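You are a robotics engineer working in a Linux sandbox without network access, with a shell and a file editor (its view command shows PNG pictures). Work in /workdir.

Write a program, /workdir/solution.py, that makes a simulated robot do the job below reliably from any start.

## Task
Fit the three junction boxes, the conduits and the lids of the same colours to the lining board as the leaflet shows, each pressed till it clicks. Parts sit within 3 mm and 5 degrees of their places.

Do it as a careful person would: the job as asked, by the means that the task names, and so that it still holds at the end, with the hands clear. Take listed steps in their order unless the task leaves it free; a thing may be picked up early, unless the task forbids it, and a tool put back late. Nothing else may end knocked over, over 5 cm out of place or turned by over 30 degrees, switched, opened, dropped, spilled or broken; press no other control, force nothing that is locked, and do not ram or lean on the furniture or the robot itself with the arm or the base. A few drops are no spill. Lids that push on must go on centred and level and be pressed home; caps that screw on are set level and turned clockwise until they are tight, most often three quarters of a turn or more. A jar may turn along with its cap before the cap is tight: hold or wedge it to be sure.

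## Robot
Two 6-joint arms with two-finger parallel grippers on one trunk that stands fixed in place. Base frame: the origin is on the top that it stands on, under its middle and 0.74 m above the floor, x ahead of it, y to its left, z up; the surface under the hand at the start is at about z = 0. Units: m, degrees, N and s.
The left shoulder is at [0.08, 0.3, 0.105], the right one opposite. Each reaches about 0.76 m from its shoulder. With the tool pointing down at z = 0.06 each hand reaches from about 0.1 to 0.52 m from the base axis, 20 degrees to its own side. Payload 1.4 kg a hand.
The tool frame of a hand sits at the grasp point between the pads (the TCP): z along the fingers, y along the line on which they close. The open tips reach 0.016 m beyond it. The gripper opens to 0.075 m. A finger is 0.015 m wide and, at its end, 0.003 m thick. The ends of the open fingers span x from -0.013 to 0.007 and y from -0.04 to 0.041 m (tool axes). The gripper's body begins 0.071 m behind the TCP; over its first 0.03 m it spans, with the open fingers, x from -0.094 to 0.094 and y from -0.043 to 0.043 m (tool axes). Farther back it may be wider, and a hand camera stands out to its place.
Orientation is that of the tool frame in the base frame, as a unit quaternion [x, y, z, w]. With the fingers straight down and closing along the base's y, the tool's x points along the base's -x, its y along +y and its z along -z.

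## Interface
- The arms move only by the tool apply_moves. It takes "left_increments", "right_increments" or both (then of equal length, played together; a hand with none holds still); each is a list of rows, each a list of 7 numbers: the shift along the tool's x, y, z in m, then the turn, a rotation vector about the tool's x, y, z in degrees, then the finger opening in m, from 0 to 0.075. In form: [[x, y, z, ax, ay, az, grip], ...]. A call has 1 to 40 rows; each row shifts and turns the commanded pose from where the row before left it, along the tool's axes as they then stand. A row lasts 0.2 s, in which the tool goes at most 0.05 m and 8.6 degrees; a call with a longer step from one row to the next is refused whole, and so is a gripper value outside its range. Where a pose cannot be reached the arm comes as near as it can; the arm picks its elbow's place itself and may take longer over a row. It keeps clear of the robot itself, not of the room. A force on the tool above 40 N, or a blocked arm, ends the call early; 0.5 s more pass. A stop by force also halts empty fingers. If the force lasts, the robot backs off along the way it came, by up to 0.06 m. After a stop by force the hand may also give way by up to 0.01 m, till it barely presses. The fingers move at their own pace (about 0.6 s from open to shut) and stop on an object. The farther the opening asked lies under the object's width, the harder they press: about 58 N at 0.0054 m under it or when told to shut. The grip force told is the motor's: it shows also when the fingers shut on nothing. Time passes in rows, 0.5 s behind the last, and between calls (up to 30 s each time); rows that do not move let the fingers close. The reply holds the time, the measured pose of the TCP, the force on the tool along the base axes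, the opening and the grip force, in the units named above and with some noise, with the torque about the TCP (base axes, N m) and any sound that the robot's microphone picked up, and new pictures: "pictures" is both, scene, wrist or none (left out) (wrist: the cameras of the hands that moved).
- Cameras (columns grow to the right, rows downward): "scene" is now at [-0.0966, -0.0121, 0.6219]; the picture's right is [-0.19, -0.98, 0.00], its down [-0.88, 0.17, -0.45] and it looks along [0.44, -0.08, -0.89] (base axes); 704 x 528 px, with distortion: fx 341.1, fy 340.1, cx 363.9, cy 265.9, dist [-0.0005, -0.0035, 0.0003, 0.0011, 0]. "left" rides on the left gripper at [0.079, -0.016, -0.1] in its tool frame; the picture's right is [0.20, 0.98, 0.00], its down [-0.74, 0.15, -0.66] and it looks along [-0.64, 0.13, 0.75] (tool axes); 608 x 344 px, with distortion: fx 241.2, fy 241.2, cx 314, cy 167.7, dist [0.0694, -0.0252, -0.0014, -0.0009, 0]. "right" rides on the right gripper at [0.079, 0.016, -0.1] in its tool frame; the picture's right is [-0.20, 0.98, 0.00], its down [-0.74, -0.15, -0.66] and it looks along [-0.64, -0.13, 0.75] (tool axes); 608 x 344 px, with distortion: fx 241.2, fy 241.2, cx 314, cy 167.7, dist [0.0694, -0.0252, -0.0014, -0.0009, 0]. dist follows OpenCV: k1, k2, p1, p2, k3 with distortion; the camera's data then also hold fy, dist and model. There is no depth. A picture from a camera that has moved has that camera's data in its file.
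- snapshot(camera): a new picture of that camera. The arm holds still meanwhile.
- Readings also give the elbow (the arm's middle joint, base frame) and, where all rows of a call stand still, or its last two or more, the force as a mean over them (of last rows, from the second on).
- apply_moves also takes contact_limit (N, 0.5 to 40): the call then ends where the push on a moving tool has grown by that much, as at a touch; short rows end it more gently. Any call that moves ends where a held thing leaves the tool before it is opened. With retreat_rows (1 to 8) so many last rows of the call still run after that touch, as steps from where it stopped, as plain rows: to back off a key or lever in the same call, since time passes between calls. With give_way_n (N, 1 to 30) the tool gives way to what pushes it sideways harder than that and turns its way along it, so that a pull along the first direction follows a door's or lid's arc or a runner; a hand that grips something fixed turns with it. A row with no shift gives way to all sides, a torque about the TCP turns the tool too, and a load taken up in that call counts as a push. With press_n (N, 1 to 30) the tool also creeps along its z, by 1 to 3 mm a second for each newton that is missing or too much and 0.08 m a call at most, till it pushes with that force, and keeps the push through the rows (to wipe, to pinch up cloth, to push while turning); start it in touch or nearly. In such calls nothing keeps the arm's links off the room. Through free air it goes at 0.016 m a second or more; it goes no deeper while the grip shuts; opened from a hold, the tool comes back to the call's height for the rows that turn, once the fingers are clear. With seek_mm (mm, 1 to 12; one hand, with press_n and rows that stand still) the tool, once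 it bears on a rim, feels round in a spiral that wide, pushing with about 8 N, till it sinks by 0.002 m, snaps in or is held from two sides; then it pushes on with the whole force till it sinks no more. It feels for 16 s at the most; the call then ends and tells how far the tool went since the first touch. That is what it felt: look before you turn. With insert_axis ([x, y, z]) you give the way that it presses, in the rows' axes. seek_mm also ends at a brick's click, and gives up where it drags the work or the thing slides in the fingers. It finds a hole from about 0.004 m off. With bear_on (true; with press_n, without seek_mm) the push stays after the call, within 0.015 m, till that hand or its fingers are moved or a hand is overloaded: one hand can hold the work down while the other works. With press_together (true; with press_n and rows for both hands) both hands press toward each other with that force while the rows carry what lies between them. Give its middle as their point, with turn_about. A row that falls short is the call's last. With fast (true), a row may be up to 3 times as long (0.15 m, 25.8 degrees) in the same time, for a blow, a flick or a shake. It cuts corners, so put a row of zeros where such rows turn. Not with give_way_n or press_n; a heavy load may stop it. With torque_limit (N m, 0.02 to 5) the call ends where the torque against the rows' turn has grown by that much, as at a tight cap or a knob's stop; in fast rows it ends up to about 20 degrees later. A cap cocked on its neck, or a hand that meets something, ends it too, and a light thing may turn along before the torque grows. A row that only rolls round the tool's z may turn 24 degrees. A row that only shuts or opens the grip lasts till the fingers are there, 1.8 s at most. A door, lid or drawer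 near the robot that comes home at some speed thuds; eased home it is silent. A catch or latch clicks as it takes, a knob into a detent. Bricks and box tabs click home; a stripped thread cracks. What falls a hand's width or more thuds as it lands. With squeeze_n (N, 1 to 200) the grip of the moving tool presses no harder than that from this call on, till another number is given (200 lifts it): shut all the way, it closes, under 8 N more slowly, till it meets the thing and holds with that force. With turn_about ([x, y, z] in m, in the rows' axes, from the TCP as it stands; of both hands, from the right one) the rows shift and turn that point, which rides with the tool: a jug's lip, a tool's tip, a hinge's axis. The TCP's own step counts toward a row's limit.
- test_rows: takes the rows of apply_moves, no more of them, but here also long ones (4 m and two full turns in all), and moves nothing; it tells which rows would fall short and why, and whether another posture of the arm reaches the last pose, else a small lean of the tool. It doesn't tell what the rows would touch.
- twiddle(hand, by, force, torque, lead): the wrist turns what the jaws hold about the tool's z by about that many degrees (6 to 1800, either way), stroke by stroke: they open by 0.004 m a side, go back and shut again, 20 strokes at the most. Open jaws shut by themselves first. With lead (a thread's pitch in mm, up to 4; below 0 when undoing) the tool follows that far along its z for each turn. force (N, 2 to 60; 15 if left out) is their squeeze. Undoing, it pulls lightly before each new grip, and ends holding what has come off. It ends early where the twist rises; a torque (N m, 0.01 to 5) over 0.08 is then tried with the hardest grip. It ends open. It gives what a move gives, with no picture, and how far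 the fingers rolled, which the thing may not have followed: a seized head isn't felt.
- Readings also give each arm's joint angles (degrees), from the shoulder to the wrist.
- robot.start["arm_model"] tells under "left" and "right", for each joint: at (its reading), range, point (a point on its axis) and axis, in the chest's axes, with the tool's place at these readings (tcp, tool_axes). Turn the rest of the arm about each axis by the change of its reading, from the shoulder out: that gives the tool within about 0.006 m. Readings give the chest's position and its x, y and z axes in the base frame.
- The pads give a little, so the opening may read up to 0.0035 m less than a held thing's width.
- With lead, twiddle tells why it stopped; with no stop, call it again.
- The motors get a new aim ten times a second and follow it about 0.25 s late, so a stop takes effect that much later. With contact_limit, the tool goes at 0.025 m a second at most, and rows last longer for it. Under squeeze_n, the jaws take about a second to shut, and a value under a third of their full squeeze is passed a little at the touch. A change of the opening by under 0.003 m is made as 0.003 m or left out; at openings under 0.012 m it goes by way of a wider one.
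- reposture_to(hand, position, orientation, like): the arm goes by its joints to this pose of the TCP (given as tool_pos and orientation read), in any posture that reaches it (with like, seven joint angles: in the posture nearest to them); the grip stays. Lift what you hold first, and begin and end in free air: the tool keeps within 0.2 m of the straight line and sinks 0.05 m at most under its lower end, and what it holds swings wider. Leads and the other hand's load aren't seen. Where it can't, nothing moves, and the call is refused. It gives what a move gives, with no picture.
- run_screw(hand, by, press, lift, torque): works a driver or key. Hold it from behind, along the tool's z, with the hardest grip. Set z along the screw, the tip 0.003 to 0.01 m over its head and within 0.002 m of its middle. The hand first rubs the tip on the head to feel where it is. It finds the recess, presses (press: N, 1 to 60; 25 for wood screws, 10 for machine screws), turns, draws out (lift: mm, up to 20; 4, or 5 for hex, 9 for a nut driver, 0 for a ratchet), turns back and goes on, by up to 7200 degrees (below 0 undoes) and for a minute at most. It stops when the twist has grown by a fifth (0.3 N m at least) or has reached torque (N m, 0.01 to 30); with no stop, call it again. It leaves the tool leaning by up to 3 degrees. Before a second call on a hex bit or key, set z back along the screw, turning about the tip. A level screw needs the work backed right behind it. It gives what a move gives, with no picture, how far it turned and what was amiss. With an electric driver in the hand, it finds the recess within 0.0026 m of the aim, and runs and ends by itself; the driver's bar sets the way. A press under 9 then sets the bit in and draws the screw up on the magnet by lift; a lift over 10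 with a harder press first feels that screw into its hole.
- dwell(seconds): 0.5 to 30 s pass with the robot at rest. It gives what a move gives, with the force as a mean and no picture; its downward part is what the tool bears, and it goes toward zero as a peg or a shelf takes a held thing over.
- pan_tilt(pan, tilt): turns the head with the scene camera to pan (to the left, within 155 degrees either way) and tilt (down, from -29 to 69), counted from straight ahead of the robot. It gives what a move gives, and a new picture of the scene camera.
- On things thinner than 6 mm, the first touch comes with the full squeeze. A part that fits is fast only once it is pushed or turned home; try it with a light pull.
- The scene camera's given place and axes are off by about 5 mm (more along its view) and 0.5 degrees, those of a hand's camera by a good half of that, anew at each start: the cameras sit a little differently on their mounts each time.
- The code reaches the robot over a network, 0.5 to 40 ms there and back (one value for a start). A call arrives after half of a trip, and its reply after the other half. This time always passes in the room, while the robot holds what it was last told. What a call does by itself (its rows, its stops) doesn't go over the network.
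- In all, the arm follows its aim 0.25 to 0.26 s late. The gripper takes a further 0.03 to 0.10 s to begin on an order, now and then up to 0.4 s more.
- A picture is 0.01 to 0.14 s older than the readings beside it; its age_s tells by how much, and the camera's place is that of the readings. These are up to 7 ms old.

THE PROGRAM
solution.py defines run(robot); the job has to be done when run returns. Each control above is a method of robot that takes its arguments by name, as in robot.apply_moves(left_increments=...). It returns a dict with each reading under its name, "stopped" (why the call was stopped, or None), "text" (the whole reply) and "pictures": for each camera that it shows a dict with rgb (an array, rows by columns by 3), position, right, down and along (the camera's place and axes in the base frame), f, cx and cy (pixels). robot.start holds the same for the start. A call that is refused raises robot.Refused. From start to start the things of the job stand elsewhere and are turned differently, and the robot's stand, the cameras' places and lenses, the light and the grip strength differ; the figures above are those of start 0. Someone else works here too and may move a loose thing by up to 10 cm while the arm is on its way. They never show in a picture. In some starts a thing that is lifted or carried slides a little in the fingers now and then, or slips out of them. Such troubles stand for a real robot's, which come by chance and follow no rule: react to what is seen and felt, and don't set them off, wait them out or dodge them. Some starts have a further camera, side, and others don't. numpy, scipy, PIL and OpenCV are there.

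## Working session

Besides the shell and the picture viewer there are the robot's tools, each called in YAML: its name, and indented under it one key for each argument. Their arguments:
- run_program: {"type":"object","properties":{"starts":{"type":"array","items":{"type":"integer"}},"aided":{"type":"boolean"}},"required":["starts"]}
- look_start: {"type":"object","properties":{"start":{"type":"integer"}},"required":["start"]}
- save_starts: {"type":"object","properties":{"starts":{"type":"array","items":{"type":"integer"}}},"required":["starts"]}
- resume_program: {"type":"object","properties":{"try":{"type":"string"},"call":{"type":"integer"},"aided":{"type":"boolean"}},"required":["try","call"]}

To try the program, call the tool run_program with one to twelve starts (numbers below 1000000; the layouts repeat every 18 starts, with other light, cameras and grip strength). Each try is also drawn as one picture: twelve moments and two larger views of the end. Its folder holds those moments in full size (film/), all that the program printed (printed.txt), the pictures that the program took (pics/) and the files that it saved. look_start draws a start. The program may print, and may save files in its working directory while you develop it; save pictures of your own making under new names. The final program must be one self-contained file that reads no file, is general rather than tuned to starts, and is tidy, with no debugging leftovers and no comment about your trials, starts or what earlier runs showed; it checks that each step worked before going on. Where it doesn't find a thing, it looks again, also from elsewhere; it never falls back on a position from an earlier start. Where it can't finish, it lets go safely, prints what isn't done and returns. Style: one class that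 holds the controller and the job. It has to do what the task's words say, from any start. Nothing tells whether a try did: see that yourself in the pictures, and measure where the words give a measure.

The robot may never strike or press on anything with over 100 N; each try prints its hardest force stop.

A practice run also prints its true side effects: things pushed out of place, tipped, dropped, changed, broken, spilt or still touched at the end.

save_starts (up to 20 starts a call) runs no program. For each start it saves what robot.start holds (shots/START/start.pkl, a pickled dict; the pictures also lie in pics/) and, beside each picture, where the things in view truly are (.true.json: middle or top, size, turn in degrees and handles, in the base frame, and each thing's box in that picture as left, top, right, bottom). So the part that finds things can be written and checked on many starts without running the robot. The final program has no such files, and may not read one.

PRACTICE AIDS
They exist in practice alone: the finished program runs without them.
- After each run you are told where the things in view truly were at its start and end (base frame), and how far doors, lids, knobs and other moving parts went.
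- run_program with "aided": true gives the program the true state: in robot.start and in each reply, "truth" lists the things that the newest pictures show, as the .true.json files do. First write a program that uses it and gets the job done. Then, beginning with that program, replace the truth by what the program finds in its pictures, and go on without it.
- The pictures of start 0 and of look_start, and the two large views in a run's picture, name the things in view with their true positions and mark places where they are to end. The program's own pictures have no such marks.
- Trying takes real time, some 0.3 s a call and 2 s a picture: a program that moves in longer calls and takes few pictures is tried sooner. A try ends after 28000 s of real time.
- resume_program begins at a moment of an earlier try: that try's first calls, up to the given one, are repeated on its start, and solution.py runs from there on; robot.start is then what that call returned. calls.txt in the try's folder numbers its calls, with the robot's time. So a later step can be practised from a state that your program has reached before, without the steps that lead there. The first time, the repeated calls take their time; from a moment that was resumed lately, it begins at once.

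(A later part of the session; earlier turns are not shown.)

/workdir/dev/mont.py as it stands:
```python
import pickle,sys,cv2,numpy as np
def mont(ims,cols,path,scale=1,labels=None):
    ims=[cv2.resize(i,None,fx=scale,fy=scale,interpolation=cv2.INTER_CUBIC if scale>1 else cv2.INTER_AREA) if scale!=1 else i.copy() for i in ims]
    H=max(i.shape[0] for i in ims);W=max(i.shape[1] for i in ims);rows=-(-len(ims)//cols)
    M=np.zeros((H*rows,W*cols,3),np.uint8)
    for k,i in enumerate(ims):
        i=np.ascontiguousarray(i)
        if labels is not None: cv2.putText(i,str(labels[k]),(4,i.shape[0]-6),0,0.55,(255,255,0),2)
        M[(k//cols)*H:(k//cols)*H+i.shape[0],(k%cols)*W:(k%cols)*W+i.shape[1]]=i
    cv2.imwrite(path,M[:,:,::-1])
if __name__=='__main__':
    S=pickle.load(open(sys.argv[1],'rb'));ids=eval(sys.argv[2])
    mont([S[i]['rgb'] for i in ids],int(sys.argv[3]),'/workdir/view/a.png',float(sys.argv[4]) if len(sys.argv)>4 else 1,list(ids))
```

```bash
cd /workdir; cat src/e_survey.py src/f_motion.py
```

```text
    # ------------------------------------------------------------ finding things

    def survey(self):
        """Park both arms and find everything loose with the head camera; what it misses keeps its last known pose."""
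        self.park()
        pictures = self.look_round()
        if self.board.pose is None:
            self.find_board(pictures)
        for picture in pictures:
            self.sight(picture, self.board)
        earlier = [(part, part.pose) for part in self.parts if part.pose is None or part.pose[2, 3] < BOARD_TOP - 0.005]
        for part, _ in earlier:
            part.pose = None
        self.find_leaflet(pictures)
        self.find_rack(pictures)
        self.find_parts(pictures)
        if self.missing():
            self.park(posture=REARED)
            self.find_parts(self.look_round())
        for part, pose in earlier:
            if part.pose is None:
                part.pose = pose

    def search(self, part):
        """Look over the table for a part with the hands' cameras."""
        for hand, (radius, azimuth) in product(SIDE, ((0.5, 60), (0.5, 20), (0.5, -20), (0.3, -50))):
            self.take_up(hand)
            place = shift(0.06, 0.3 * SIDE[hand]) @ rz(azimuth * SIDE[hand]) @ shift(radius)
            self.travel(hand, self.viewpoint(hand, place[:3, 3]))
            self.find_parts([self.take_picture(hand)])
            if part.pose is not None:
                return
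        raise Setback('it is not to be seen')

    def missing(self):
        return [part for part in self.parts if part.pose is None]

    def find_parts(self, pictures):
        for part in self.missing():
            if part.material in COLOURS:
                self.find_coloured(pictures, part)
        self.find_conduits(pictures, [part for part in self.missing() if part.kind == 'conduit'])

    def look_round(self):
        pictures = []
        for pan in (38, -38, 0):
            self.robot.pan_tilt(pan=pan, tilt=55)
            self.reply = self.robot.dwell(seconds=0.5)
            pictures.append(self.take_picture('scene'))
        return pictures

    @staticmethod
    def best_picture(pictures, pose):
        """The picture that shows this pose nearest to its middle."""
        places = np.array([(inv(picture.pose) @ pose)[:3, 3] for picture in pictures])
        return pictures[np.argmax(places[:, 2] / norm(places))]

    def find_board(self, pictures):
        """The board is a wooden rectangle with three holes and a coloured label beside each."""
        grid, resample = plan_view(pictures, BOARD_TOP, 0.006)
        patches = [(WOOD, -1, -135, 135, -220, 220), (WOOD, 2, -115, 115, -200, 200)]
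        for colour, (x, y) in HOLES.items():
            label = np.sign(y) * 173
            patches += [(WOOD, -3, x - 24, x + 24, y - 24, y + 24), (colour, 20, x - 20, x + 20, label - 6, label + 6)]
        views = [resample([picture.looks[material] for picture in pictures]) for material in range(WOOD + 1)]
        self.board.pose = best_overlay(views, grid, patches, range(0, 360, 5))[1]
        self.board.doubt = spread((12, 12, 0.01), (0.001, 0.001, 3))
        if not self.sight(pictures[-1], self.board):
            self.board.pose = None
            raise Setback('the board is not to be seen')
        self.board.doubt = FIXED

    @staticmethod
    def hidden(pictures, resample, things, last=METAL):
        """Plan view of where these things cover the table with one of the materials up to `last`."""
        return resample([render(picture, [(thing.model, inv(picture.pose) @ thing.pose) for thing in things], 2)[1] <= last
                         for picture in pictures])

    def find_leaflet(self, pictures):
        """The leaflet is told by its drawings of the boxes, which lie at two heights."""
        views, patches = [], []
        for height, x, half, places in ((0.225, 29, 8, (21, -82, -182)), (0.177, 3, 12, (55, -45, -146))):
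            grid, resample = plan_view(pictures, height, 0.004)
            for colour, y in zip(COLOURS, places):
                patches += [(len(views), weight, x - r, x + r, y - r, y + r) for weight, r in ((1.2, half), (-0.2, 2 * half))]
                views.append(resample([picture.looks[colour] for picture in pictures]))
        score, pose = best_overlay(views, grid, patches, range(-40, 41, 2))
        if score > 0.3:
            self.leaflet.pose = shift(z=-height) @ pose

    def find_rack(self, pictures):
        """The rack is the wood that is left over."""
        grid, resample = plan_view(pictures, 0.01, 0.004)
        free = 1 - self.hidden(pictures, resample, self.standing(self.rack))
        wood = resample([picture.looks[WOOD] for picture in pictures]) * free
        tubes = ridges(resample([picture.light for picture in pictures]), 0.004) * (1 - wood) * free
        patches = [(0, 2, -42, 42, -88, 88), (0, -1, -60, 60, -105, 105), (1, 0.6, -42, 42, -88, 88)]
        score, pose = best_overlay([wood, tubes], grid, patches, range(-90, 90, 3))
        if score > 0.3:
            self.rack.pose, self.rack.doubt = shift(z=-0.01) @ pose, spread((4, 4, 0.1), (0.1, 0.1, 1.5))
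            self.sight(self.best_picture(pictures, self.rack.pose), self.rack, least=0.3)

    def find_coloured(self, pictures, part):
        """Put a box or lid on the unclaimed blob of its colour that its outline covers best."""
        colour, cell, best = part.material, 0.002, 0
        grid, resample = plan_view(pictures, 0.0, cell)
        own = cv2.morphologyEx(resample([picture.looks[colour] for picture in pictures]), cv2.MORPH_CLOSE, disc(13))
        unclear = resample([np.maximum(picture.looks[:WOOD].sum(0), ramp(-picture.light, -3.6, -3.2)) for picture in pictures])
        claimed = [thing for thing in self.standing() if thing is self.leaflet or getattr(thing, 'material', None) == colour]
        evidence = (own - 1 + np.maximum(own, unclear)) * (1 - self.hidden(pictures, resample, claimed + self.arms(pictures)))
        _, _, stats, centres = cv2.connectedComponentsWithStats((evidence > 0).astype(np.uint8))
        for column, row in centres[1:][stats[1:, cv2.CC_STAT_AREA] * cell ** 2 > 0.001].astype(int):
            spot = shift(*grid[row, column])
            eye = self.best_picture(pictures, spot).pose[:3, 3]
            window = np.s_[max(row - 60, 0):row + 60, max(column - 60, 0):column + 60]
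            for pose in spot @ rz(np.arange(0, 90, 10)) @ shift(z=part.rest):
                corners = move(pose, part.model.corners)
                shadow = (eye + (corners - eye) * eye[2] / (eye[2] - corners[:, 2:]))[:, :2]
                middle, outline = shadow.mean(0), np.zeros((101, 101), np.float32)
                cv2.fillConvexPoly(outline, cv2.convexHull(((shadow - middle) / cell + 50.5)[:, ::-1].astype(np.int32)), 1)
                score = cv2.filter2D(evidence[window], -1, outline, borderType=cv2.BORDER_CONSTANT)
                if score.max() > max(best, 0.4 * outline.sum()):
                    offset = (grid[window].reshape(-1, 3)[score.argmax(), :2] - middle) * (1 - pose[2, 3] / eye[2])
                    best, part.pose = score.max(), shift(*offset) @ pose
        if best:
            picture = self.best_picture(pictures, part.pose)
            self.lift_onto_board(part, picture.pose[:3, 3])
            part.doubt = spread((3, 3, 0.3), (0.1, 0.1, 6))
            self.sight(picture, part, part.guesses, 0.3)
            part.doubt = ON_TABLE

    def find_conduits(self, pictures, parts):
        """Conduits are light grey ridges on the table, or grey strips on the rack or new on the board; the longest is taken first."""
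        height, cell = 0.016, 0.003
        grid, resample = plan_view(pictures, height, cell)
        light = resample([picture.light for picture in pictures])
        grey = 1 - resample([np.minimum(picture.looks[:WOOD + 1].sum(0), 1) for picture in pictures])
        self.grey_at_first = grey if self.grey_at_first is None else self.grey_at_first
        on_rack = cv2.erode(self.hidden(pictures, resample, [thing for thing in self.standing() if thing is self.rack]), disc(5))
        on_board = self.hidden(pictures, resample, [self.board] + [part for part in self.parts if part.fitted], WOOD)
        covered = self.hidden(pictures, resample, self.standing(self.rack) + self.arms(pictures))
        evidence = (2 * np.maximum(ridges(light, cell), on_rack) * grey - 1) * (1 - covered)
        evidence += cv2.morphologyEx(on_board * ramp(grey - self.grey_at_first, 0.1, 0.5), cv2.MORPH_OPEN, disc(5))
        evidence[(light == 0) | (np.hypot(grid[..., 0], abs(grid[..., 1]) - 0.3) > 0.72)] = -1
        for part in sorted(parts, key=lambda part: -part.length):
            half = 500 * part.length
            patches = [(0, 1, -half, half, -4, 4), (1, -0.5, half + 5, half + 35, -4, 4), (1, -0.5, -half - 35, -half - 5, -4, 4)]
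            score, pose = best_overlay([evidence, np.maximum(evidence, 0)], grid, patches, range(0, 180, 3))
            if score > 0.15:
                local = move(inv(pose), grid)
                evidence[(abs(local[..., 0]) < part.length / 2 + 0.01) & (abs(local[..., 1]) < 0.012)] = -0.5
                part.pose = pose
                eye = self.best_picture(pictures, pose).pose[:3, 3]
                self.lay_down(part, eye, 0.005)
                self.lift_onto_board(part, eye)

    def lift_onto_board(self, part, eye):
        """After a setback, a part that is seen against the board has most likely fallen onto it."""
        rise = (eye - part.pose[:3, 3]) * BOARD_TOP / eye[2]
        axis = move(inv(self.board.pose) @ shift(*rise * 1.5) @ part.pose, np.outer((-0.3, 0, 0.3), (part.length, 0, 0)))
        if part.failures and (abs(axis[:, :2]) < (0.115, 0.2)).all(1).any():
            part.pose = shift(*rise) @ part.pose

    def lay_down(self, part, eye, above):
        """Slide a conduit along the lines of sight till it rests on the table or the rack."""
        places = np.linspace(-0.5, 0.5, 41) * part.length
        seen = move(part.pose, np.outer(places, (1, 0, 0)))
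        heights = np.full(len(places), part.rest)
        for _ in range(2):
            points = eye + (seen - eye) * ((heights + above - eye[2]) / (seen[:, 2] - eye[2]))[:, None]
            x, y, _ = np.ones((3, len(places))) if self.rack.pose is None else abs(move(inv(self.rack.pose), points)).T
            props = part.rest + (y < 0.088) * (x < 0.04) * np.where(x > 0.024, 0.012, 0.003)
            slopes = np.linspace(-0.25, 0.25, 101)
            middles = (props - np.outer(slopes, places)).max(1)
            best = np.argmin(middles + 1e-4 * abs(slopes))
            heights = middles[best] + slopes[best] * places
        along = points[-1] - points[0]
        part.pose = shift(*points[20, :2], heights[20]) @ rz(np.degrees(np.arctan2(along[1], along[0]))) @ ry(-np.degrees(slopes[best]))
        height, tilt = (4, max(3, 0.5 / part.length)) if ((y < 0.105) & (x < 0.057)).any() else (1, 1)
        part.doubt = spread((8, 6, height), (0.01, tilt, 0.6 / part.length))

    # ------------------------------------------------------------ moving

    def play(self, hand, poses, **options):
        """Lead an arm's aim through these poses; False if the robot stopped on the way."""
        rows, fell_short = [], False
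        for pose in poses:
            step = between(self.aim[hand], pose)
            offset, turned = step[:3].round(4), np.degrees(step[3:]).round(1)
            self.aim[hand] = self.aim[hand] @ twist(np.r_[offset, np.radians(turned)])
            rows.append([*offset.tolist(), *turned.tolist(), self.opening[hand]])
        for first in range(0, len(rows), 40):
            self.reply = self.robot.apply_moves(**{hand + '_increments': rows[first:first + 40]}, pictures='none', **options)
            fell_short |= 'out of reach' in self.reply['text']
            for sound in re.findall('snap|click|pop', self.reply.get('heard', '')):
                self.clicked = sound != 'pop'
            if 'leant on' in self.reply['text']:
                self.aim[hand] = self.reading(hand)
                raise Setback('the arm touched something')
            if self.reply['stopped']:
                break
        if fell_short or self.reply['stopped']:
            self.aim[hand] = self.reading(hand)
        return not self.reply['stopped']

    def follow(self, hand, waypoints, step=0.035, **options):
        """Turn the joints evenly from each waypoint to the next."""
        path, poses = np.array([inverse(hand, self.aim[hand]), *waypoints]), []
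        if not (path[1:, 2] > STRETCHED).all():
            raise Setback('a pose is out of reach')
        for a, b in zip(path, path[1:]):
            fine = forward(hand, np.linspace(a, b, 21))
            distance, angle = apart(fine[:-1], fine[1:])
            count = int(20 * max(distance.max() / step, angle.max() / 8)) + 1
            poses += list(forward(hand, np.linspace(a, b, count + 1)[1:])) + [fine[-1]] * (count > 1)
        return self.play(hand, poses, **options)

    def glide(self, hand, *tools, step=0.01, **options):
        """Move the tool straight from pose to pose, leading each joint by as much as its friction holds it back."""
        stops, waypoints = [self.tool_pose(hand), *tools], []
        for a, b in zip(stops, stops[1:]):
            count = int(apart(a, b)[0] / step) + 1
            path = self.joints_for(hand, a @ twist(np.linspace(0, 1, count + 1)[:, None] * between(a, b)))
            waypoints += list(path[1:] + abs(FRICTION) * np.tanh((path[1:] - path[0]) / 0.15))
        return self.follow(hand, waypoints, **options)

    def reach(self, hand, tool):
        """Glide to a pose and make up for what the arm trails behind; False if something holds it back."""
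        self.glide(hand, tool)
        for _ in range(2):
            if 0.003 < apart(self.tool_pose(hand), tool)[0] < 0.02 and self.reply[hand + '_force'][2] < 12:
                self.follow(hand, [inverse(hand, self.aim[hand]) + self.joints_for(hand, tool) - self.joints(hand)] * 3)
        return apart(self.tool_pose(hand), tool)[0] < 0.006

    def settle(self, hand, tool):
        """Bring the tool exactly to a nearby pose in free air: a fading shake frees the joints from their friction."""
        goal = self.joints_for(hand, tool)
        fade = np.linspace(2, 0, 11) * (-1) ** np.arange(11)
        for _ in range(3):
            if not self.follow(hand, [goal, *(goal + np.outer(fade, FRICTION))]):
                raise Setback('the arm was stopped')
            self.aim[hand] = self.reading(hand)
            distance, angle = apart(self.tool_pose(hand), tool)
            if distance < 0.0012 and angle < 0.4:
                return

    def pushing(self, hand, joints, grasp, force):
        """The aim at which the soft joints, held at these angles, push a grasped part straight down."""
        nudged = joints[..., None, :] + np.degrees(1e-4) * np.eye(7, 6, -1)
        heights = (self.tool_pose(hand, nudged) @ inv(grasp)[..., None, :, :])[..., 2, 3]
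        return joints - np.degrees(force * (heights[..., 1:] - heights[..., :1]) / 1e-4 / STIFFNESS)

    def bear_down(self, part, poses, force, shake):
        """Push a held part down along these poses; a shake overcomes the joints' friction."""
        path = self.pushing(part.holder, self.joints_for(part.holder, poses @ part.grasp), part.grasp, force)
        return self.follow(part.holder, np.clip(path + np.outer(shake * (-1) ** np.arange(len(path)), FRICTION), LOWEST, HIGHEST))

    def set_fingers(self, hand, opening, squeeze=FIRM):
        self.opening[hand] = float(np.clip(opening, 0, WIDEST))
        self.play(hand, [self.aim[hand]] * 3, squeeze_n=squeeze)

    def room(self, hand, joints, gap, things, load=None, most=0.03):
        """How far the arm, the hand and its load stay from these things, for each row of joint angles."""
        spheres, tools = hand_spheres(hand, gap), self.tool_pose(hand, joints)
        room = np.minimum(clearance(things, move(tools, spheres[:, :3]), spheres[:, 3], most), body_room(hand, joints, gap))
        arm = move(twist(self.error[hand][6:12]), arm_spheres(hand, joints + self.error[hand][:6]))
        room = np.minimum(room, clearance(things, arm, 0.045, most))
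        if load is not None:
            points = move(tools @ inv(load.grasp), load.model.points[::len(load.model.points) // 120])
            room = np.minimum(room, np.minimum(clearance(things, points, 0, most), off_upper_arm(hand, joints, points).min(-1) - 0.045))
        return room

    @staticmethod
    def routes(hand, start, goal):
        """Waypoints from one posture to another: ever higher arches, also drawn in, and at last with the arm tucked up."""
        heights = (0, 0.025, 0.05, 0.08, 0.12, 0.17)
        arches = [*product(heights, heights, [1.0]), *product(heights[2:], heights[2:], (0.33, 0.25))]
        for a, b, radius in sorted(arches, key=lambda arch: sum(arch[:2]) + max(arch[:2]) + 0.1 * (1 - arch[2])):
            drawn_in = [raised(hand, start, a, radius), raised(hand, goal, b, radius)] * (radius < 1)
            yield [raised(hand, start, a)] * (a > 0) + drawn_in + [raised(hand, goal, b)] * (b > 0) + [goal]
        overhead = [tucked(hand, end[0], end[5]) for end in (start, goal)]
        for height in (0.05, 0):
            yield [raised(hand, start, height), *overhead, raised(hand, goal, height), goal]

    def travel(self, hand, goal):
        """Go to these joint angles by the first route that keeps clear of everything, or else by the best."""
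        if np.isnan(goal).any():
            raise Setback('a pose is out of reach')
        if hand in self.parked:
            self.parked.remove(hand)
            self.follow(hand, [tucked(hand, REARED[0] * SIDE[hand]), tucked(hand, goal[0])])
        start, choices = self.joints(hand), []
        for route in self.routes(hand, start, goal):
            path = np.vstack([np.linspace(a, b, int(abs(b - a).max() / 3) + 3) for a, b in zip([start] + route, route)])
            room = self.room(hand, path, self.reply[hand + '_finger_gap'], self.standing(), self.load(hand))
            places = forward(hand, path)[:, :3, 3]
            gone = np.r_[0, np.cumsum(norm(np.diff(places * (1, 1, 0.2), axis=0)))]
            needed = np.minimum(0.028, np.minimum(room[0] + 0.3 * gone, room[-1] + 0.3 * (gone[-1] - gone)) - 0.003)
            lacking = max((needed - room).max(), 0)
            choices.append((lacking + 0.04 * places[:, 2].max(), route))
            if not lacking:
                break
        if not self.follow(hand, min(choices, key=lambda choice: choice[0])[1]):
            raise Setback('the arm was stopped')

    def park(self, hands=tuple(SIDE), posture=PARKED):
        """Fold arms away to the rear, where they hide little and are in nobody's way."""
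        for hand in hands:
            goal = np.r_[posture[0] * SIDE[hand], posture[1:]]
            if hand not in self.parked:
                self.travel(hand, tucked(hand, self.joints(hand)[0]))
                self.follow(hand, [tucked(hand, goal[0])])
                self.parked.add(hand)
            if abs(self.joints(hand) - goal).max() > 15:
                self.follow(hand, [goal])

    def viewpoint(self, hand, point, roll=0.0):
        """Joint angles from which a hand's camera sees this point from well above everything."""
        base = shift(0.06, 0.3 * SIDE[hand])
        x, y = point[:2] - base[:2, 3]
        radii = np.clip(np.hypot(x, y) - 0.12, 0.2, 0.42) - np.arange(0, 0.2, 0.02)
        tools = base @ rz(np.degrees(np.arctan2(y, x))) @ shift(radii[:, None], 0, 0.17) @ ry(-np.arange(0, 41, 4)) @ rz(roll) @ DOWN
        joints = self.joints_for(hand, tools).reshape(-1, 6)
        joints = joints[slack(joints) > 4]
        return joints[np.argmax(self.room(hand, joints, WIDEST, self.standing(), most=0.05).round(3))]

    def vantage(self, hand, part, tool):
        """Joint angles near a grasp from which the camera looks steeply down on the part, or on one end of a long one."""
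        slides = np.linspace(-1, 1, 15) * (0.6 * part.length + 0.06) if part.length else 0
        slide, lift, lean, roll = (axis.ravel() for axis in np.meshgrid(
            slides, part.hover + np.array([0.015, 0.04, 0.07]), np.arange(-30, 31, 10), (0, -40, 40, -80, 80)))
        tools = shift(z=lift) @ part.pose @ shift(slide) @ inv(part.pose) @ tool @ ry(lean) @ rz(roll)
        joints = self.joints_for(hand, tools)
        able = slack(joints) > 1
        if not able.any():
            raise Setback('it is out of reach')
        joints, cameras = joints[able], tools[able] @ inv(self.fingers[hand])
        places = np.outer((-1, 1), (part.length / 2, max(part.length / 2 - 0.05, 0)))
        marks = move(part.pose, part.model.corners.mean(0) + np.outer(places, (1, 0, 0)))
        seen, sight_lines = move(inv(cameras), marks), cameras[:, None, :3, 3] - marks
        x, y = seen[..., 0] / seen[..., 2], seen[..., 1] / seen[..., 2]
        along = marks[:, None] + np.linspace(0.08, 0.7, 8)[:, None] * sight_lines[:, :, None]
        hidden = ramp(-clearance(self.standing(part), along, 0), -0.006, 0)
        cost = 3 * (ramp(abs(x), 0.7, 1.1) + ramp(abs(y + 0.35), 0.15, 0.35) + hidden) + norm(sight_lines[..., :2]) / sight_lines[..., 2]
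        cost = (cost[:, ::2] + 3 * ramp(abs(y[:, 1::2]), 0.6, 0.75)).min(1) + norm(joints - self.joints_for(hand, tool)) / 100
        cost += 20 * ramp(-self.room(hand, joints, WIDEST, self.standing()), -0.015, 0)
        return joints[cost.argmin()]

    def take_up(self, hand):
        """Make this the working arm; the first time, learn its errors from some views of the board."""
        self.park([other for other in SIDE if other != hand])
        if hand in self.calibrated:
            return
        seen, fingers_seen = 0, False
        for y, roll in ((0, 0), (-0.12, 35), (0.12, -35), (0, 20), (0.12, 0), (-0.12, 0)):
            self.travel(hand, self.viewpoint(hand, move(self.board.pose, np.array([0, y, 0]))[0], roll))
            picture = self.take_picture(hand)
            fingers_seen = fingers_seen or self.sight_fingers(picture)
            seen += self.sight(picture, self.board)
            if seen == 3:
                self.calibrated.add(hand)
                return
        raise Setback("the hand's camera does not find the board")
```

```bash
cd /workdir; cat src/g_plan.py src/h_handle.py; ls -la src; cat dev/final_tail.py; cat dev/z_dev.py; cat dev/r3.py dev/r15.py
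```

```text
    # ------------------------------------------------------------ planning

    def seat(self, part):
        return self.board.pose @ part.seat

    @staticmethod
    def backed_off(tool, distance):
        """The tool moved as nearly upward as it can with a part between its fingers."""
        up = np.array([0, 0, 1]) - tool[..., 2:3, 1] * tool[..., :3, 1]
        return shift(*np.moveaxis(distance * up / norm(up)[..., None], -1, 0)) @ tool

    def rate(self, hand, part, sites, grasps, force=0):
        """For each grasp of a part: what it costs to hold or press the part so at the best of these sites, and its pose there."""
        poses = (sites[..., None, :, :] @ part.alike).reshape(-1, 4, 4)
        tools = poses[:, None] @ grasps
        stack = self.joints_for(hand, np.array([self.backed_off(tools, lift) for lift in (0, 0.006, 0.02, part.hover)]))
        pressing, lifted = self.pushing(hand, stack[0], grasps, force), self.joints_for(hand, shift(z=part.hover + 0.008) @ tools)
        spare = np.min([*slack(stack), slack(pressing) + 4, slack(lifted) + 4], 0)
        able, cost = spare > 2, np.full(spare.shape, np.inf)
        if able.any():
            room = self.room(hand, stack[:, able], part.width + 0.005, self.standing(part))
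            _, shoulder, elbow, pitch, side, _ = stack[0, able].T
            lean = 180 - shoulder - elbow - pitch
            posture = 2 * ramp(-spare[able], -12, -2) ** 2 + ((lean - 10) / 30) ** 2 + (side / 30) ** 2 + 2 * ramp(-elbow, -75, -35) ** 2
            crowding = 4 * ramp(-room[1:].min(0), -0.01, 0) ** 2 + np.interp(room.min(0), (-0.012, -0.002, 0.001), (50, 10, 0))
            strain = 4 * ramp(abs(pressing - stack[0])[able].max(1), 9, 14) ** 2
            strain += 20 * ramp(-body_room(hand, pressing[able], part.width), -0.03, 0.02) ** 2
            cost[able] = posture + crowding + strain * (force > 0)
        cost += (grasps[:, 0, 3] / 0.04) ** 2 * (part.kind == 'conduit')
        return SimpleNamespace(cost=cost.min(0), pose=poses[cost.argmin(0)])

    def free_sites(self, part, tilt):
        """Poses on the table between the arms where a part, tipped by this angle, can be put down to be taken anew."""
        headings = np.arange(0, 360 if tilt else {'box': 360, 'conduit': 180, 'lid': 45}[part.kind], 45)
        x, y = np.mgrid[0.1:0.5:0.02, -0.5:0.51:0.05].reshape(2, -1)
        sites = shift(x, y)[:, None] @ rz(headings) @ lying(part, tilt)
        things = self.standing(part)
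        points = move(shift(z=0.001) @ sites, part.model.points[::len(part.model.points) // 60])
        free = clearance(things, points, 0, table=False).min(1)
        order = np.argsort(abs(y) - 8 * free)
        chosen = []
        for index in order[free[order] > 0.012]:
            if len(chosen) < 4 and all(np.hypot(x[index] - x[other], y[index] - y[other]) > 0.08 for other in chosen):
                chosen.append(index)
        return sites[chosen].reshape(-1, 4, 4)

    def plan(self, part, favourite=None):
        """The cheapest way to carry a part to its goal, or to a site from where that goes better; grasps that failed cost more.

        The goal is its seat; that of a part which is tipped over is to stand on an edge, from where it falls nearer to upright.
        """
        def best_carry(source, target):
            costs = {hand: source[hand].cost + target[hand].cost + distrust[hand] for hand in SIDE}
            hand = min(SIDE, key=lambda hand: costs[hand].min())
            index = costs[hand].argmin()
            return SimpleNamespace(cost=costs[hand][index], hand=hand, grasp=grasps[index], target=target[hand].pose[index],
                                   turn=inv(part.pose) @ source[hand].pose[index], final=target is goal and not tilt)

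        def rate(sites, force=0):
            return {hand: self.rate(hand, part, sites, grasps, force) for hand in SIDE}

        tilt = resting_tilt(part)
        part.width, grasps = part.grips[tilt > 0]
        here, goal = rate(part.pose), rate(self.free_sites(part, tilt - 70)) if tilt else rate(self.seat(part), 22)
        if favourite:
            here[favourite].cost -= 1.5
        distrust = dict.fromkeys(SIDE, 0)
        for failed in part.failures:
            distance, angle = apart(failed.grasp, grasps)
            distrust[failed.hand] += 0.7 * len(part.failures) * ramp(-angle - 1000 * distance, -50, 0)
        best = best_carry(here, goal)
        if best.cost > min(goal[hand].cost.min() for hand in SIDE) + min(here[hand].cost.min() for hand in SIDE) + 3:
            for there in map(rate, self.free_sites(part, tilt)):
                carry = best_carry(here, there)
                carry.cost += best_carry(there, goal).cost + 1.5
                best = min(best, carry, key=lambda carry: carry.cost)
        if best.cost > 40:
            raise Setback('no hand can take it there')
        part.plans.append(best)
        return best

    # ------------------------------------------------------------ handling

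    def held_pose(self, part):
        return self.tool_pose(part.holder) @ inv(part.grasp)

    def opening_for(self, hand, part, tool):
        """An opening that leaves the fingers as far from the part as from its neighbours."""
        joints = self.joints_for(hand, np.array([self.backed_off(tool, lift) for lift in (0.006, 0.02, part.hover)]))
        room = self.room(hand, joints, part.width, self.standing(part)).min()
        return part.width + np.clip(np.nan_to_num(room), 0.005, 0.018)

    def inspect(self, hand, part, afresh=False, **options):
        """Look at a loose part with the hand's camera."""
        picture = self.take_picture(hand)
        if afresh and part.failures:
            self.sight_fallen(picture, part)
        if not self.sight(picture, part, **options):
            part.pose = None
            raise Setback('it is not where it was seen')

    def approach(self, part):
        """Look down on a part with the hand that suits it, and measure its pose; returns the plan for carrying it."""
        carry, conduit = self.plan(part), part.kind == 'conduit'
        for _ in range(3):
            hand = carry.hand
            self.take_up(hand)
            self.opening[hand] = WIDEST
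            self.travel(hand, self.vantage(hand, part, part.pose @ carry.turn @ carry.grasp))
            self.inspect(hand, part, afresh=True, guesses=part.guesses, by_end=conduit)
            carry = self.plan(part, hand)
            if carry.hand == hand:
                part.doubt = np.minimum(part.doubt, spread((0.3, 4, 2) if conduit else 4, 3))
                return carry
        raise Setback('neither hand suits it')

    def hover(self, hand, part, grip):
        """Stand exactly over a part, and see last of all that it is still there."""
        self.opening[hand] = self.opening_for(hand, part, part.pose @ grip)
        self.travel(hand, self.joints_for(hand, self.backed_off(part.pose @ grip, part.hover)))
        self.inspect(hand, part)
        for _ in range(3):
            above = self.backed_off(part.pose @ grip, part.hover)
            self.settle(hand, above)
            self.inspect(hand, part)
            if apart(above, self.backed_off(part.pose @ grip, part.hover))[0] < 0.003:
                return
        raise Setback('it does not stay in one place')

    def pick_up(self, part, carry):
        hand = carry.hand
        self.hover(hand, part, carry.turn @ carry.grasp)
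        tool, opening = part.pose @ carry.turn @ carry.grasp, self.opening[hand]
        if not self.reach(hand, tool):
            raise Setback('the fingers met something')
        self.set_fingers(hand, 0, GENTLE)
        if not self.holds(hand, part):
            self.set_fingers(hand, opening)
            part.pose = None
            raise Setback('the fingers missed it')
        part.holder = hand
        part.grasp = part.taken = carry.grasp @ twist(between(tool, self.tool_pose(hand)) * (1, 0, 1, 0, 1, 0))
        self.glide(hand, shift(z=0.8 * part.hover) @ self.tool_pose(hand))

    def holds(self, hand, part):
        return abs(self.reply[hand + '_finger_gap'] - part.width + 0.001) < 0.004

    def line_up(self, hand, part, pose):
        """Bring a held part exactly to a pose over the board, looking at both."""
        for _ in range(4):
            picture = self.take_picture(hand)
            if not self.holds(hand, part) or not self.sight_load(picture, part):
                raise Setback('it is not seen in the hand')
            self.sight(picture, self.board)
            for box in self.parts[:3]:
                if box.fitted and apart(box.pose, pose)[0] < 0.17:
                    self.sight(picture, box)
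            miss = between(pose, self.held_pose(part))
            if norm(miss[:2]) < 0.0012 and abs(miss[2]) < 0.004 and np.degrees(norm(miss[3:])) < 1:
                return
            self.settle(hand, pose @ part.grasp)

    def feel_in(self, part, seat, reach):
        """Circle a part under a light push at the height where it may get caught, so that it drops in."""
        time, phase = np.linspace(0, 1, 22), np.arange(22) * 2 * np.pi / 7
        swell = np.minimum(np.minimum(1, 0.3 + 2 * time), 4 * (1 - time))
        x, y = reach * swell * np.array(part.sway)[:, None] * (np.cos(phase), np.sin(phase))
        self.bear_down(part, seat @ shift(x, y, part.catch - 0.002) @ rz(2 * swell * np.sin(0.7 * phase)), 3, 1.2 * swell)

    def over_seat(self, part):
        return self.held_pose(part)[2, 3] - self.seat(part)[2, 3]

    def press(self, hand, part, seat):
        """Push a part down harder and harder, rocking it at last, till it has clicked and stays so."""
        still = np.array([seat] * 6)
        rocking = seat @ twist(np.outer(0.05 * np.sin(np.linspace(0, 2 * np.pi, 13)), np.r_[0, 0, 0, part.grasp[:3, 1]]))
        self.bear_down(part, shift(z=np.linspace(part.catch - 0.003, 0, 6)) @ seat, 4, 0.5)
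        for force, poses in (*product((8, 12, 16, 20, 25), [still]), *product((25, 30, 35), [rocking])):
            self.bear_down(part, poses, force, np.linspace(1, 0, len(poses)))
            if self.clicked:
                self.ease(hand)
            if self.clicked or self.over_seat(part) > min(0.005, 0.6 * part.catch):
                break
        return self.clicked

    def ease(self, hand):
        """Take the push off without pulling: the aim comes back to where the arm is."""
        for _ in range(3):
            self.follow(hand, [self.joints(hand)] * 2)

    def let_go(self, hand, part):
        widening = self.opening_for(hand, part, self.tool_pose(hand)) - part.width
        part.pose, part.holder = self.held_pose(part), None
        self.set_fingers(hand, self.reply[hand + '_finger_gap'] + 0.001 + widening)
        self.glide(hand, self.backed_off(self.tool_pose(hand), part.hover))

    def set_down(self, hand, part, site):
        """Put a part on the table; one that hangs askew in the fingers is let go a little higher."""
        self.travel(hand, self.joints_for(hand, shift(z=0.04) @ site @ part.grasp))
        self.settle(hand, shift(z=0.03) @ site @ part.grasp)
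        square = self.holds(hand, part) and self.sight_load(self.take_picture(hand), part)
        self.glide(hand, shift(z=-0.004 if square else part.hover / 2) @ site @ part.grasp, step=0.004)
        self.ease(hand)
        self.let_go(hand, part)
        part.pose, part.doubt = site, ON_TABLE
        self.inspect(hand, part, afresh=site[2, 2] < 0.99)

    def mind_overhang(self, hand, part):
        """A conduit that got caught has swivelled in the fingers: it sticks out farther than was thought at the end that rose."""
        slope = self.held_pose(part)[2, 0]
        if self.sight_load(self.take_picture(hand), part):
            back = shift(-0.003 * np.clip((self.held_pose(part)[2, 0] - slope) / 0.05, -1, 1))
            part.grasp, part.taken = back @ part.grasp, back @ part.taken

    def insert(self, hand, part, seat):
        x, y, z = self.board.pose[:3, :3] @ part.gate
        self.travel(hand, self.joints_for(hand, shift(x, y, z + 0.012) @ seat @ part.grasp))
        self.set_fingers(hand, 0)
        for reach in (1, 1.4, 1.8):
            self.line_up(hand, part, shift(x, y, z) @ seat)
            if len(part.failures) < 2 and self.room(hand, self.joints_for(hand, seat @ part.grasp), part.width, self.standing()) < 0.0005:
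                raise Setback('it sits badly in the hand')
            self.clicked = False
            self.glide(hand, *shift((x, 0), (y, 0), part.catch + np.array([0.006, -0.001])) @ seat @ part.grasp, step=0.004)
            self.feel_in(part, seat, reach)
            if self.press(hand, part, seat):
                self.let_go(hand, part)
                return
            self.glide(hand, shift(x, y, z + 0.004) @ seat @ part.grasp)
            if part.kind == 'conduit':
                self.mind_overhang(hand, part)
        raise Setback('it does not go in')

    def check(self, hand, part, seat):
        """See that a part which has been let go sits in its place."""
        for again in (False, True):
            part.pose, part.doubt = seat, spread((2, 2, 2), (2, 2, 2))
            if again:
                self.travel(hand, self.vantage(hand, part, seat @ part.grasp))
            picture = self.take_picture(hand)
            self.sight(picture, self.board)
            if self.sight(picture, part, part.guesses):
                distance, angle = apart(seat, part.pose)
                if self.clicked and distance < 0.003 and angle < 5:
                    part.pose, part.doubt, part.fitted = seat, spread(0.5, 0.5), True
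                    return
        raise Setback('it does not sit in its place')

    def fit(self, part):
        """Carry a part to its seat, by way of the table if it has to be taken anew, and press it home."""
        for _ in range(4):
            carry = self.approach(part)
            self.pick_up(part, carry)
            if carry.final:
                self.insert(carry.hand, part, carry.target)
                self.check(carry.hand, part, carry.target)
                return
            self.set_down(carry.hand, part, carry.target)
        raise Setback('no grasp takes it to its seat')

    # ------------------------------------------------------------ the whole job

    def free_hands(self):
        """Draw the hands up, and put down on the table whatever they hold."""
        for hand in set(SIDE) - self.parked:
            part = self.load(hand)
            if part is not None and self.reply[hand + '_finger_gap'] < 0.0015:
                part.pose = part.holder = None
            if self.load(hand) is None:
                self.set_fingers(hand, max(self.opening[hand], self.reply[hand + '_finger_gap'] + 0.005))
            above = self.backed_off(self.tool_pose(hand), 0.04)
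            if above[2, 3] < 0.16 and slack(self.joints_for(hand, above)) > -3:
                self.glide(hand, above)
            if self.load(hand) is not None:
                free, back = (self.rate(hand, part, sites, part.grasp[None]) for sites in (self.free_sites(part, resting_tilt(part)), part.pose))
                self.set_down(hand, part, (free if free.cost < back.cost + 5 else back).pose[0])

    @staticmethod
    def note(part, setback):
        print(f'{part.name}: {setback}')

    def persist(self, part):
        """Fit a part; after each setback, clear the hands and survey the table anew."""
        for attempt in range(8):
            try:
                if attempt:
                    self.free_hands()
                if attempt or self.board.pose is None:
                    self.survey()
                if part.pose is None:
                    self.search(part)
                self.fit(part)
                return True
            except Setback as setback:
                self.note(part, setback)
                part.failures += part.plans[-1:]
        return False

    def stand_down(self):
        """End with empty hands, folded away; a part that can be carried nowhere is lowered where it is."""
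        for _ in range(2):
            try:
                self.free_hands()
                self.park()
                return
            except Setback:
                for part in filter(None, map(self.load, SIDE)):
                    below = shift(z=part.rest - self.held_pose(part)[2, 3]) @ self.tool_pose(part.holder)
                    self.glide(part.holder, below, contact_limit=8)
                    self.let_go(part.holder, part)

    def work(self):
        for part in self.parts:
            if not self.persist(part):
                break
        self.stand_down()
        left = [part.name for part in self.parts if not part.fitted]
        print('Not done: ' + ', '.join(left) if left else 'All parts are fitted.')
total 108
drwxr-xr-x  2 agent agent  4096 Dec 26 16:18 .
drwxr-xr-x 10 agent agent  4096 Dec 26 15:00 ..
-rw-r--r--  1 agent agent  6575 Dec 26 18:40 a_geometry.py
-rw-r--r--  1 agent agent 13424 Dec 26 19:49 b_models.py
-rw-r--r--  1 agent agent 16618 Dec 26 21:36 c_vision.py
-rw-r--r--  1 agent agent 11421 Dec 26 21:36 d_head.py
-rw-r--r--  1 agent agent 11047 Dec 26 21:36 e_survey.py
-rw-r--r--  1 agent agent 11331 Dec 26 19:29 f_motion.py
-rw-r--r--  1 agent agent  4924 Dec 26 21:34 g_plan.py
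-rw-r--r--  1 agent agent 11885 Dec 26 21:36 h_handle.py


def run(robot):
    Fitter(robot).work()

# ---- dev logging
import pickle,time
np.set_printoptions(precision=2,suppress=True,linewidth=200)
_log=open('log.txt','w');T0=time.time()
def log(*a): print(*a,file=_log,flush=True)
def xyz(T): return np.r_[T[:3,3]*1000,Rotation.from_matrix(T[:3,:3]).as_euler('xyz',degrees=True)].round(1)
class Spy:
    def __init__(s,r): s.r=r;s.start=r.start;s.n=0;s.shot=None;s.F=[];s.np=0
    def __getattr__(s,k):
        def f(**kw):
            s.n+=1;r=getattr(s.r,k)(**kw)
            if k=='snapshot': s.shot=r['pictures'][kw['camera']];s.truth=r.get('truth');s.np+=1
            else:
                ex={a:b for a,b in r.items() if a not in s.start and a!='truth' and 'joints allow' not in a and 'mean' not in a and 'stop' not in a}
                if kw.get('left_increments') or kw.get('right_increments'): s.last=[r[h+'_force'] for h in SIDE if h+'_increments' in kw][0];s.F.append(s.last)
                if 'out of reach' in r['text'] or 'itself' in r['text']: log('   #%d TEXT'%s.n,[l[:260] for l in r['text'].split('\n') if 'reach' in l or 'itself' in l])
                if ex or r["stopped"]: log('   #%d'%s.n,k,{a:b for a,b in kw.items() if 'incr' not in a and a!='pictures'},'STOP' if r['stopped'] else '',r['stopped'] or '',ex)
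            return r
        return f
class Dev(Fitter):
    shots=[]
    def take_picture(s,camera):
        p=super().take_picture(camera);p.id=len(s.shots)
        s.shots.append(dict(shot={k:v for k,v in s.robot.shot.items() if k!='rgb'},jpg=cv2.imencode('.png',s.robot.shot['rgb'])[1],camera=camera,call=s.robot.n,truth=s.robot.truth,state=s.state(),notes=[]))
        return p
    def state(s):
        import copy
        return copy.deepcopy(dict(things={t.name:{k:v for k,v in vars(t).items() if k in('pose','doubt','holder','grasp','taken','fitted','failures')} for t in [s.board,s.rack,s.leaflet]+s.parts},
            me={k:getattr(s,k) for k in('error','doubt','last_place','mount','fingers','calibrated','parked','opening','aim')},reply={k:v for k,v in s.reply.items() if k not in('pictures','truth')}))
    def sight(s,p,t,*a,**k):
        before=t.pose;c=p.pose;LAST.clear();r=super().sight(p,t,*a,**k)
        f=max(LAST,key=lambda f:f.fit) if LAST else None
        log('  pic%d #%d sight'%(p.id,s.robot.n),t.name,r,'fit',' '.join('%.2f'%x.fit for x in LAST),f and f.count,'moved',xyz(inv(before)@t.pose),'cam',xyz(inv(c)@p.pose))
        s.shots[p.id]['notes'].append((t.name,f and f.pose,r));return r
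    def sight_load(s,p,t):
        g=t.taken;LAST.clear();r=super().sight_load(p,t)
        f=min(LAST,key=lambda f:sum(apart(f.pose,s.fingers[p.camera]@inv(t.grasp)))) if r else max(LAST,key=lambda f:f.fit)
        log('  pic%d load'%p.id,r,'fit %.2f'%f.fit,len(LAST),'in tool',xyz(inv(t.grasp)@g));s.shots[p.id]['notes'].append((t.name,f.pose,r));return r
    def sight_fallen(s,p,t):
        b=t.pose;LAST.clear();super().sight_fallen(p,t)
        log('  pic%d FALLEN'%p.id,t.name,np.round(sorted([f.fit for f in LAST])[::-1][:3],2),b is not t.pose,xyz(t.pose),'tilt %.0f'%np.degrees(np.arccos(min(1,t.pose[2,2]))),[x['centre'] for x in s.robot.truth or [] if norm(np.array(x['centre'])-t.pose[:3,3])<0.06])
    def sight_fingers(s,p):
        LAST.clear();r=super().sight_fingers(p);f=max(LAST,key=lambda f:f.fit);log('  pic%d fingers fit %.2f'%(p.id,f.fit),f.count,xyz(s.mount[p.camera]@s.fingers[p.camera]));s.shots[p.id]['notes'].append(('fingers',f.pose,r));return r
    def settle(s,h,T,*a,**k):
        n=s.robot.n;super().settle(h,T,*a,**k);log('  settle',s.robot.n-n,'err',xyz(shift(*(s.tool_pose(h)-T)[:3,3]))[:3],'%.2f'%apart(s.tool_pose(h),T)[1])
    def glide(s,h,*a,**k):
        T=a[-1];r=super().glide(h,*a,**k);log('  #%d glide'%s.robot.n,r,'err',xyz(shift(*(s.tool_pose(h)-T)[:3,3]))[:3],'%.2f'%apart(s.tool_pose(h),T)[1],'F',s.reply[h+'_force']);return r
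    def off(s,p,T=None):
        T=s.held_pose(p) if T is None else T
        return xyz(inv(s.seat(p))@T@inv(min(p.alike,key=lambda A:apart(s.seat(p)@A,T)[1])))
    def bear_down(s,p,poses,force,shake):
        r=super().bear_down(p,poses,force,shake)
        log('  #%d bear'%s.robot.n,force,r,'CLICK'*s.clicked,s.off(p),'F',s.reply[p.holder+'_force']);return r
    def reach(s,h,T):
        r=super().reach(h,T);log('  #%d reach'%s.robot.n,r,'err',xyz(shift(*(s.tool_pose(h)-T)[:3,3]))[:3],'F',s.reply[h+'_force']);return r
    def note(s,p,e): log('SETBACK #%d'%s.robot.n,p.name,e);print('SETBACK #%d'%s.robot.n,p.name,e)
    def vantage(s,h,p,T):
        q=super().vantage(h,p,T);log('  vantage',(q-s.joints_for(h,T)).round(0));return q
    def set_fingers(s,h,o,*a):
        super().set_fingers(h,o,*a);log('  #%d fingers'%s.robot.n,round(o,4),s.reply[h+'_finger_gap'],s.reply[h+'_grip_force'])
    def plan(s,p,*a):
        t=time.time();c=super().plan(p,*a);q=s.joints_for(c.hand,p.pose@c.turn@c.grasp)
        log(' plan',p.name,c.hand,'tilt',resting_tilt(p),'final' if c.final else 'stage %s'%xyz(c.target),'cost %.1f'%c.cost,'q',q.round(0),'->',s.joints_for(c.hand,c.target@c.grasp).round(0),'%.1fs'%(time.time()-t));return c
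    def check(s,h,p,T):
        super().check(h,p,T);log(' CHECK',p.name,'t',s.reply['t'],'real %.0f'%(time.time()-T0))
    def save(s): pickle.dump(s.shots,open('shots.pkl','wb'))
LAST=[];_track=track
def track(*a,**k):
    r=_track(*a,**k);LAST.append(r);return r
def restore(F,path,pic):
    st=pickle.load(open('/workdir/runs/'+path+'/shots.pkl','rb'))[pic]['state']
    for t in [F.board,F.rack,F.leaflet]+F.parts: vars(t).update(st['things'][t.name])
    vars(F).update(st['me'])
def resumed(robot,run,pic):
    st=pickle.load(open('/workdir/shots/13/start.pkl','rb'))
    S=Spy(robot);S.start=st;F=Dev(S);restore(F,run,pic);F.reply=dict(F.reply,**{k:v for k,v in pickle.load(open('/workdir/runs/'+run+'/shots.pkl','rb'))[pic]['state']['reply'].items()});return F
def run(robot):
    F=Dev(Spy(robot))
    try: F.work()
    finally: F.save()
class Dropper(Dev):
    dropped=set()
    def pick_up(s,part,carry):
        super().pick_up(part,carry)
        if part.name in s.dropped or not carry.final or part.name not in s.which: return
        s.dropped.add(part.name);h=carry.hand;rng=s.rng
        for _ in range(200):
            t=rng.uniform(0.1,1);p=(1-t)*part.pose[:3,3]+t*carry.target[:3,3]+rng.normal(0,0.025,3);p[2]=rng.uniform(0.09,0.14)
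            tilt=rng.choice([-1,1])*rng.uniform(*{'box':(20,75),'lid':(50,85),'conduit':(0,15)}[part.kind])
            T=shift(*p)@rz(rng.uniform(0,360))@part.grasp@ry(tilt);q=s.joints_for(h,T)
            if p[0]>0.14 and slack(q)>3 and s.room(h,q[None],0.075,s.standing(),part)[0]>0.02: break
        else: return
        s.travel(h,q);log('DROP',part.name,xyz(s.held_pose(part)));s.set_fingers(h,0.075);s.robot.dwell(seconds=1);s.set_fingers(h,0)
        raise Setback('let go')
def run(robot):
    F=Dropper(Spy(robot));F.rng=np.random.default_rng(int(abs(robot.start['pictures']['scene']['cx'])*1000));F.which=[p.name for p in F.parts]
    try:
        for p in F.parts:
            if p.kind=='lid' and not F.parts[p.material].fitted: continue
            if not F.persist(p): print('FAILED',p.name)
        F.stand_down()
    finally: F.save()
```

```bash
cd /workdir/dev; cat t97.py; echo ------; cat t95.py; echo -----; cat lib.py; cat sumlog.sh; ls ../runs | tail -20
```

```text
from t95 import *
import lib
C=pickle.load(open('/tmp/cc.pkl','rb'));ims=[];lab=[]
_b=lib.best_overlay;EV=[]
def bo(v,*a):
    r=_b(v,*a);EV.append((v[0].copy(),r[0]));return r
lib.best_overlay=bo
for run,i,name in C:
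    P=[load(run,i+k)[1] for k in range(3)];F,p,rgb,s=load(run,i+3)
    F.reply=load(run,i+2)[0].reply;Q=[load(run,k)[1] for k in range(3)];F.grey_at_first=1-plan_view(Q,0.016,0.003)[1]([np.minimum(q.looks[:WOOD+1].sum(0),1) for q in Q])
    cs=[c for c in F.parts if c.kind=='conduit' and not c.fitted]
    for c in cs: c.pose=None
    EV.clear();F.find_conduits(P,cs);part=next(c for c in cs if c.name==name)
    tr=[x for x in load(run,i+2)[3]['truth'] if x['name']==name]
    print(run[-3:],name,part.pose is not None and xyz(part.pose),[(x['centre'],x['yaw']) for x in tr],np.round([e[1] for e in EV],2))
    y=int((F.board.pose[1,3]+0.9)/0.003);e=EV[0][0][70:210,y-100:y+120][::-1,::-1]
    ims.append(cv2.resize(np.uint8(np.dstack([e*127+128]*3)),None,fx=2,fy=2));lab.append(run[-3:]+name[:6])
mont(ims,3,'/workdir/view/a.png',1,lab)
------
# replay sight_fallen on saved pictures:  run pic[,pic..]
from lib import *
class Fake:
    def __init__(s): s.start=pickle.load(open('../shots/13/start.pkl','rb'))
import lib
LAST=[];_t=track
def track(*a,**k):
    r=_t(*a,**k);LAST.append(r);return r
lib.track=track
def load(run,i,cache={}):
    if run not in cache: cache[run]=pickle.load(open(f'../runs/{run}/shots.pkl','rb'))
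    s=cache[run][i];F=Fitter(Fake());st=s['state']
    for t in [F.board,F.rack,F.leaflet]+F.parts: vars(t).update(st['things'][t.name])
    vars(F).update(st['me']);F.reply=st['reply'];rgb=cv2.imdecode(s['jpg'],1)
    p=prepare(dict(s['shot'],rgb=rgb),s['camera'])
    if p.camera in SIDE: p.given=F.reading(p.camera)@F.mount[p.camera]
    p.pose=F.camera_pose(p.camera,p.given,F.error[p.camera]);return F,p,rgb,s
if __name__=='__main__':
    ims=[];lab=[]
    for a in sys.argv[1:]:
        run,i,name=a.split(':');F,p,rgb,s=load(run,int(i));part=F.parts[int(name)];LAST.clear();t=time.time();F.sight_fallen(p,part)
        f=sorted([x.fit for x in LAST])[::-1]
        print(a,'%.1fs'%(time.time()-t),np.round(f[:6],2),'rank',LAST and np.argmax([x.fit for x in LAST]),xyz(part.pose),'tilt %.0f'%np.degrees(np.arccos(part.pose[2,2])))
        T=inv(p.pose)@part.pose;im=draw(rgb,p,[(part.model,T)]+F.scene(p,part));u=np.clip(project(p,T[:3,3]).astype(int)*2-130,0,(1216-260,688-260))
        ims.append(im[u[1]:u[1]+260,u[0]:u[0]+260]);lab.append(a[9:])
    mont(ims,5,'/workdir/view/a.png',1,lab)
-----
import glob,pickle,sys,time,os
_src=''.join(open(f).read() for f in sorted(glob.glob('/workdir/src/[a-y]_*.py')))
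open('/tmp/all_src.py','w').write(_src)
exec(compile(_src,'/tmp/all_src.py','exec'))
from mont import mont
np.set_printoptions(precision=4,suppress=True,linewidth=170)
def survey(s): return pickle.load(open(glob.glob(f'/workdir/runs/01[01]_start{s}/shots.pkl')[0],'rb'))
def draw(rgb,p,scene,scale=2,im=None,col=(255,0,255)):
    if im is None: im=cv2.resize(rgb,None,fx=scale,fy=scale,interpolation=cv2.INTER_CUBIC)
    e=visible_edges(p,scene,most=9000)
    if e is not None:
        for u in e.pixels:
            x,y=np.round((u+0.5)*scale-0.5).astype(int);im[y:y+2,x:x+2]=col
    return im
def xyz(T): return np.r_[T[:3,3]*1000,Rotation.from_matrix(T[:3,:3]).as_euler('xyz',degrees=True)].round(1)
import json
def truth(s):
    out={}
    for f in glob.glob(f'/workdir/shots/{s%18}/pics/*.true.json'):
        for t in json.load(open(f))['things']: out[(t['name'],tuple(t['centre']))]=t
    if s>=18 and s<36:
        for sh in survey(s):
            T=sh['truth'];T=T['things'] if isinstance(T,dict) else T
            for t in T or []:
                if not any(k[0]==t['name'] and np.allclose(k[1],t['centre'],atol=0.005) for k in out): out[(t['name'],tuple(t['centre']))]=t
    return list(out.values())
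#!/bin/bash
# per run: setbacks, stops, retries, click forces
for d in /workdir/runs/$1_start*; do echo "== $(basename $d) $(grep CHECK $d/log.txt | wc -l) checks, $(grep CHECK $d/log.txt | tail -1 | sed 's/.* t /t /')  clicks at: $(awk '/bear 3 /{n++; c=0} /bear/&&/CLICK/&&!c{printf "%s ",$3; c=1} /CHECK/{if(n>1)printf "(%d tries) ",n; if(!c)printf "NONE "; n=0}' $d/log.txt)"; grep -n "SETBACK\|STOP\|heard': '[^s]" $d/log.txt | sed 's/  */ /g; s/; the commanded.*//' | cut -c1-170 | head -${2:-8}; done
044_start210
045_start207
045_start210
045_start212
045_start213
045_start214
045_start215
045_start216
045_start217
045_start218
045_start219
045_start220
045_start40
046_start213
047_start213
048_start213
049_start221
049_start222
049_start223
049_start224
```

```bash
cd /workdir/dev; OMP_NUM_THREADS=1 python3 t97.py
```

```text
221 short conduit [354.6 267.2  49.4   0.    0.   78. ] [([0.361, 0.262, 0.05], -2.0)] [1.   1.   0.97]
221 medium conduit [247.7 247.6  49.4   0.    0.   75. ] [([0.235, 0.247, 0.078], 86.0)] [1.   0.83 0.97]
221 long conduit [253.4 261.6  49.4   0.    0.   78. ] [([0.265, 1.205, -0.73], -16.0)] [0.85 0.5  0.75]
222 short conduit [443.7 155.   49.4   0.    0.   93. ] [([0.434, 0.159, 0.05], -1.0)] [1. 1. 1.]
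222 medium conduit [372.2 377.7  49.4   0.    0.   69. ] [([0.362, 0.368, 0.05], 71.0)] [1.   0.92 0.98]
222 long conduit [391.9 341.1  49.4   0.    0.   87. ] [([0.373, 0.302, 0.061], -88.0)] [0.78 0.77 0.93]
223 short conduit [596.1 426.6  10.    0.    0.   18. ] [([0.346, 0.264, 0.05], 55.0)] [1.   0.99 0.54]
223 medium conduit [423.1 343.8  49.4   0.    0.   81. ] [([0.387, 0.313, 0.077], -95.0)] [1.   0.81 0.91]
223 long conduit [375.2 422.7  49.4   0.    0.   60. ] [([0.394, 0.445, 0.039], 57.0)] [0.81 0.78 0.93]
224 short conduit [350.5 154.7  49.4   0.    0.   45. ] [([0.349, 0.157, 0.05], -53.0)] [1.   1.   0.96]
224 medium conduit [ 301.6 -222.3   10.     0.     0.    33. ] [([0.299, -0.219, 0.01], -147.0)] [1.   1.   0.96]
224 long conduit [347.8  30.8  49.4   0.    0.   39. ] [([0.45, 0.249, 0.01], 91.0)] [0.31 0.65]
```

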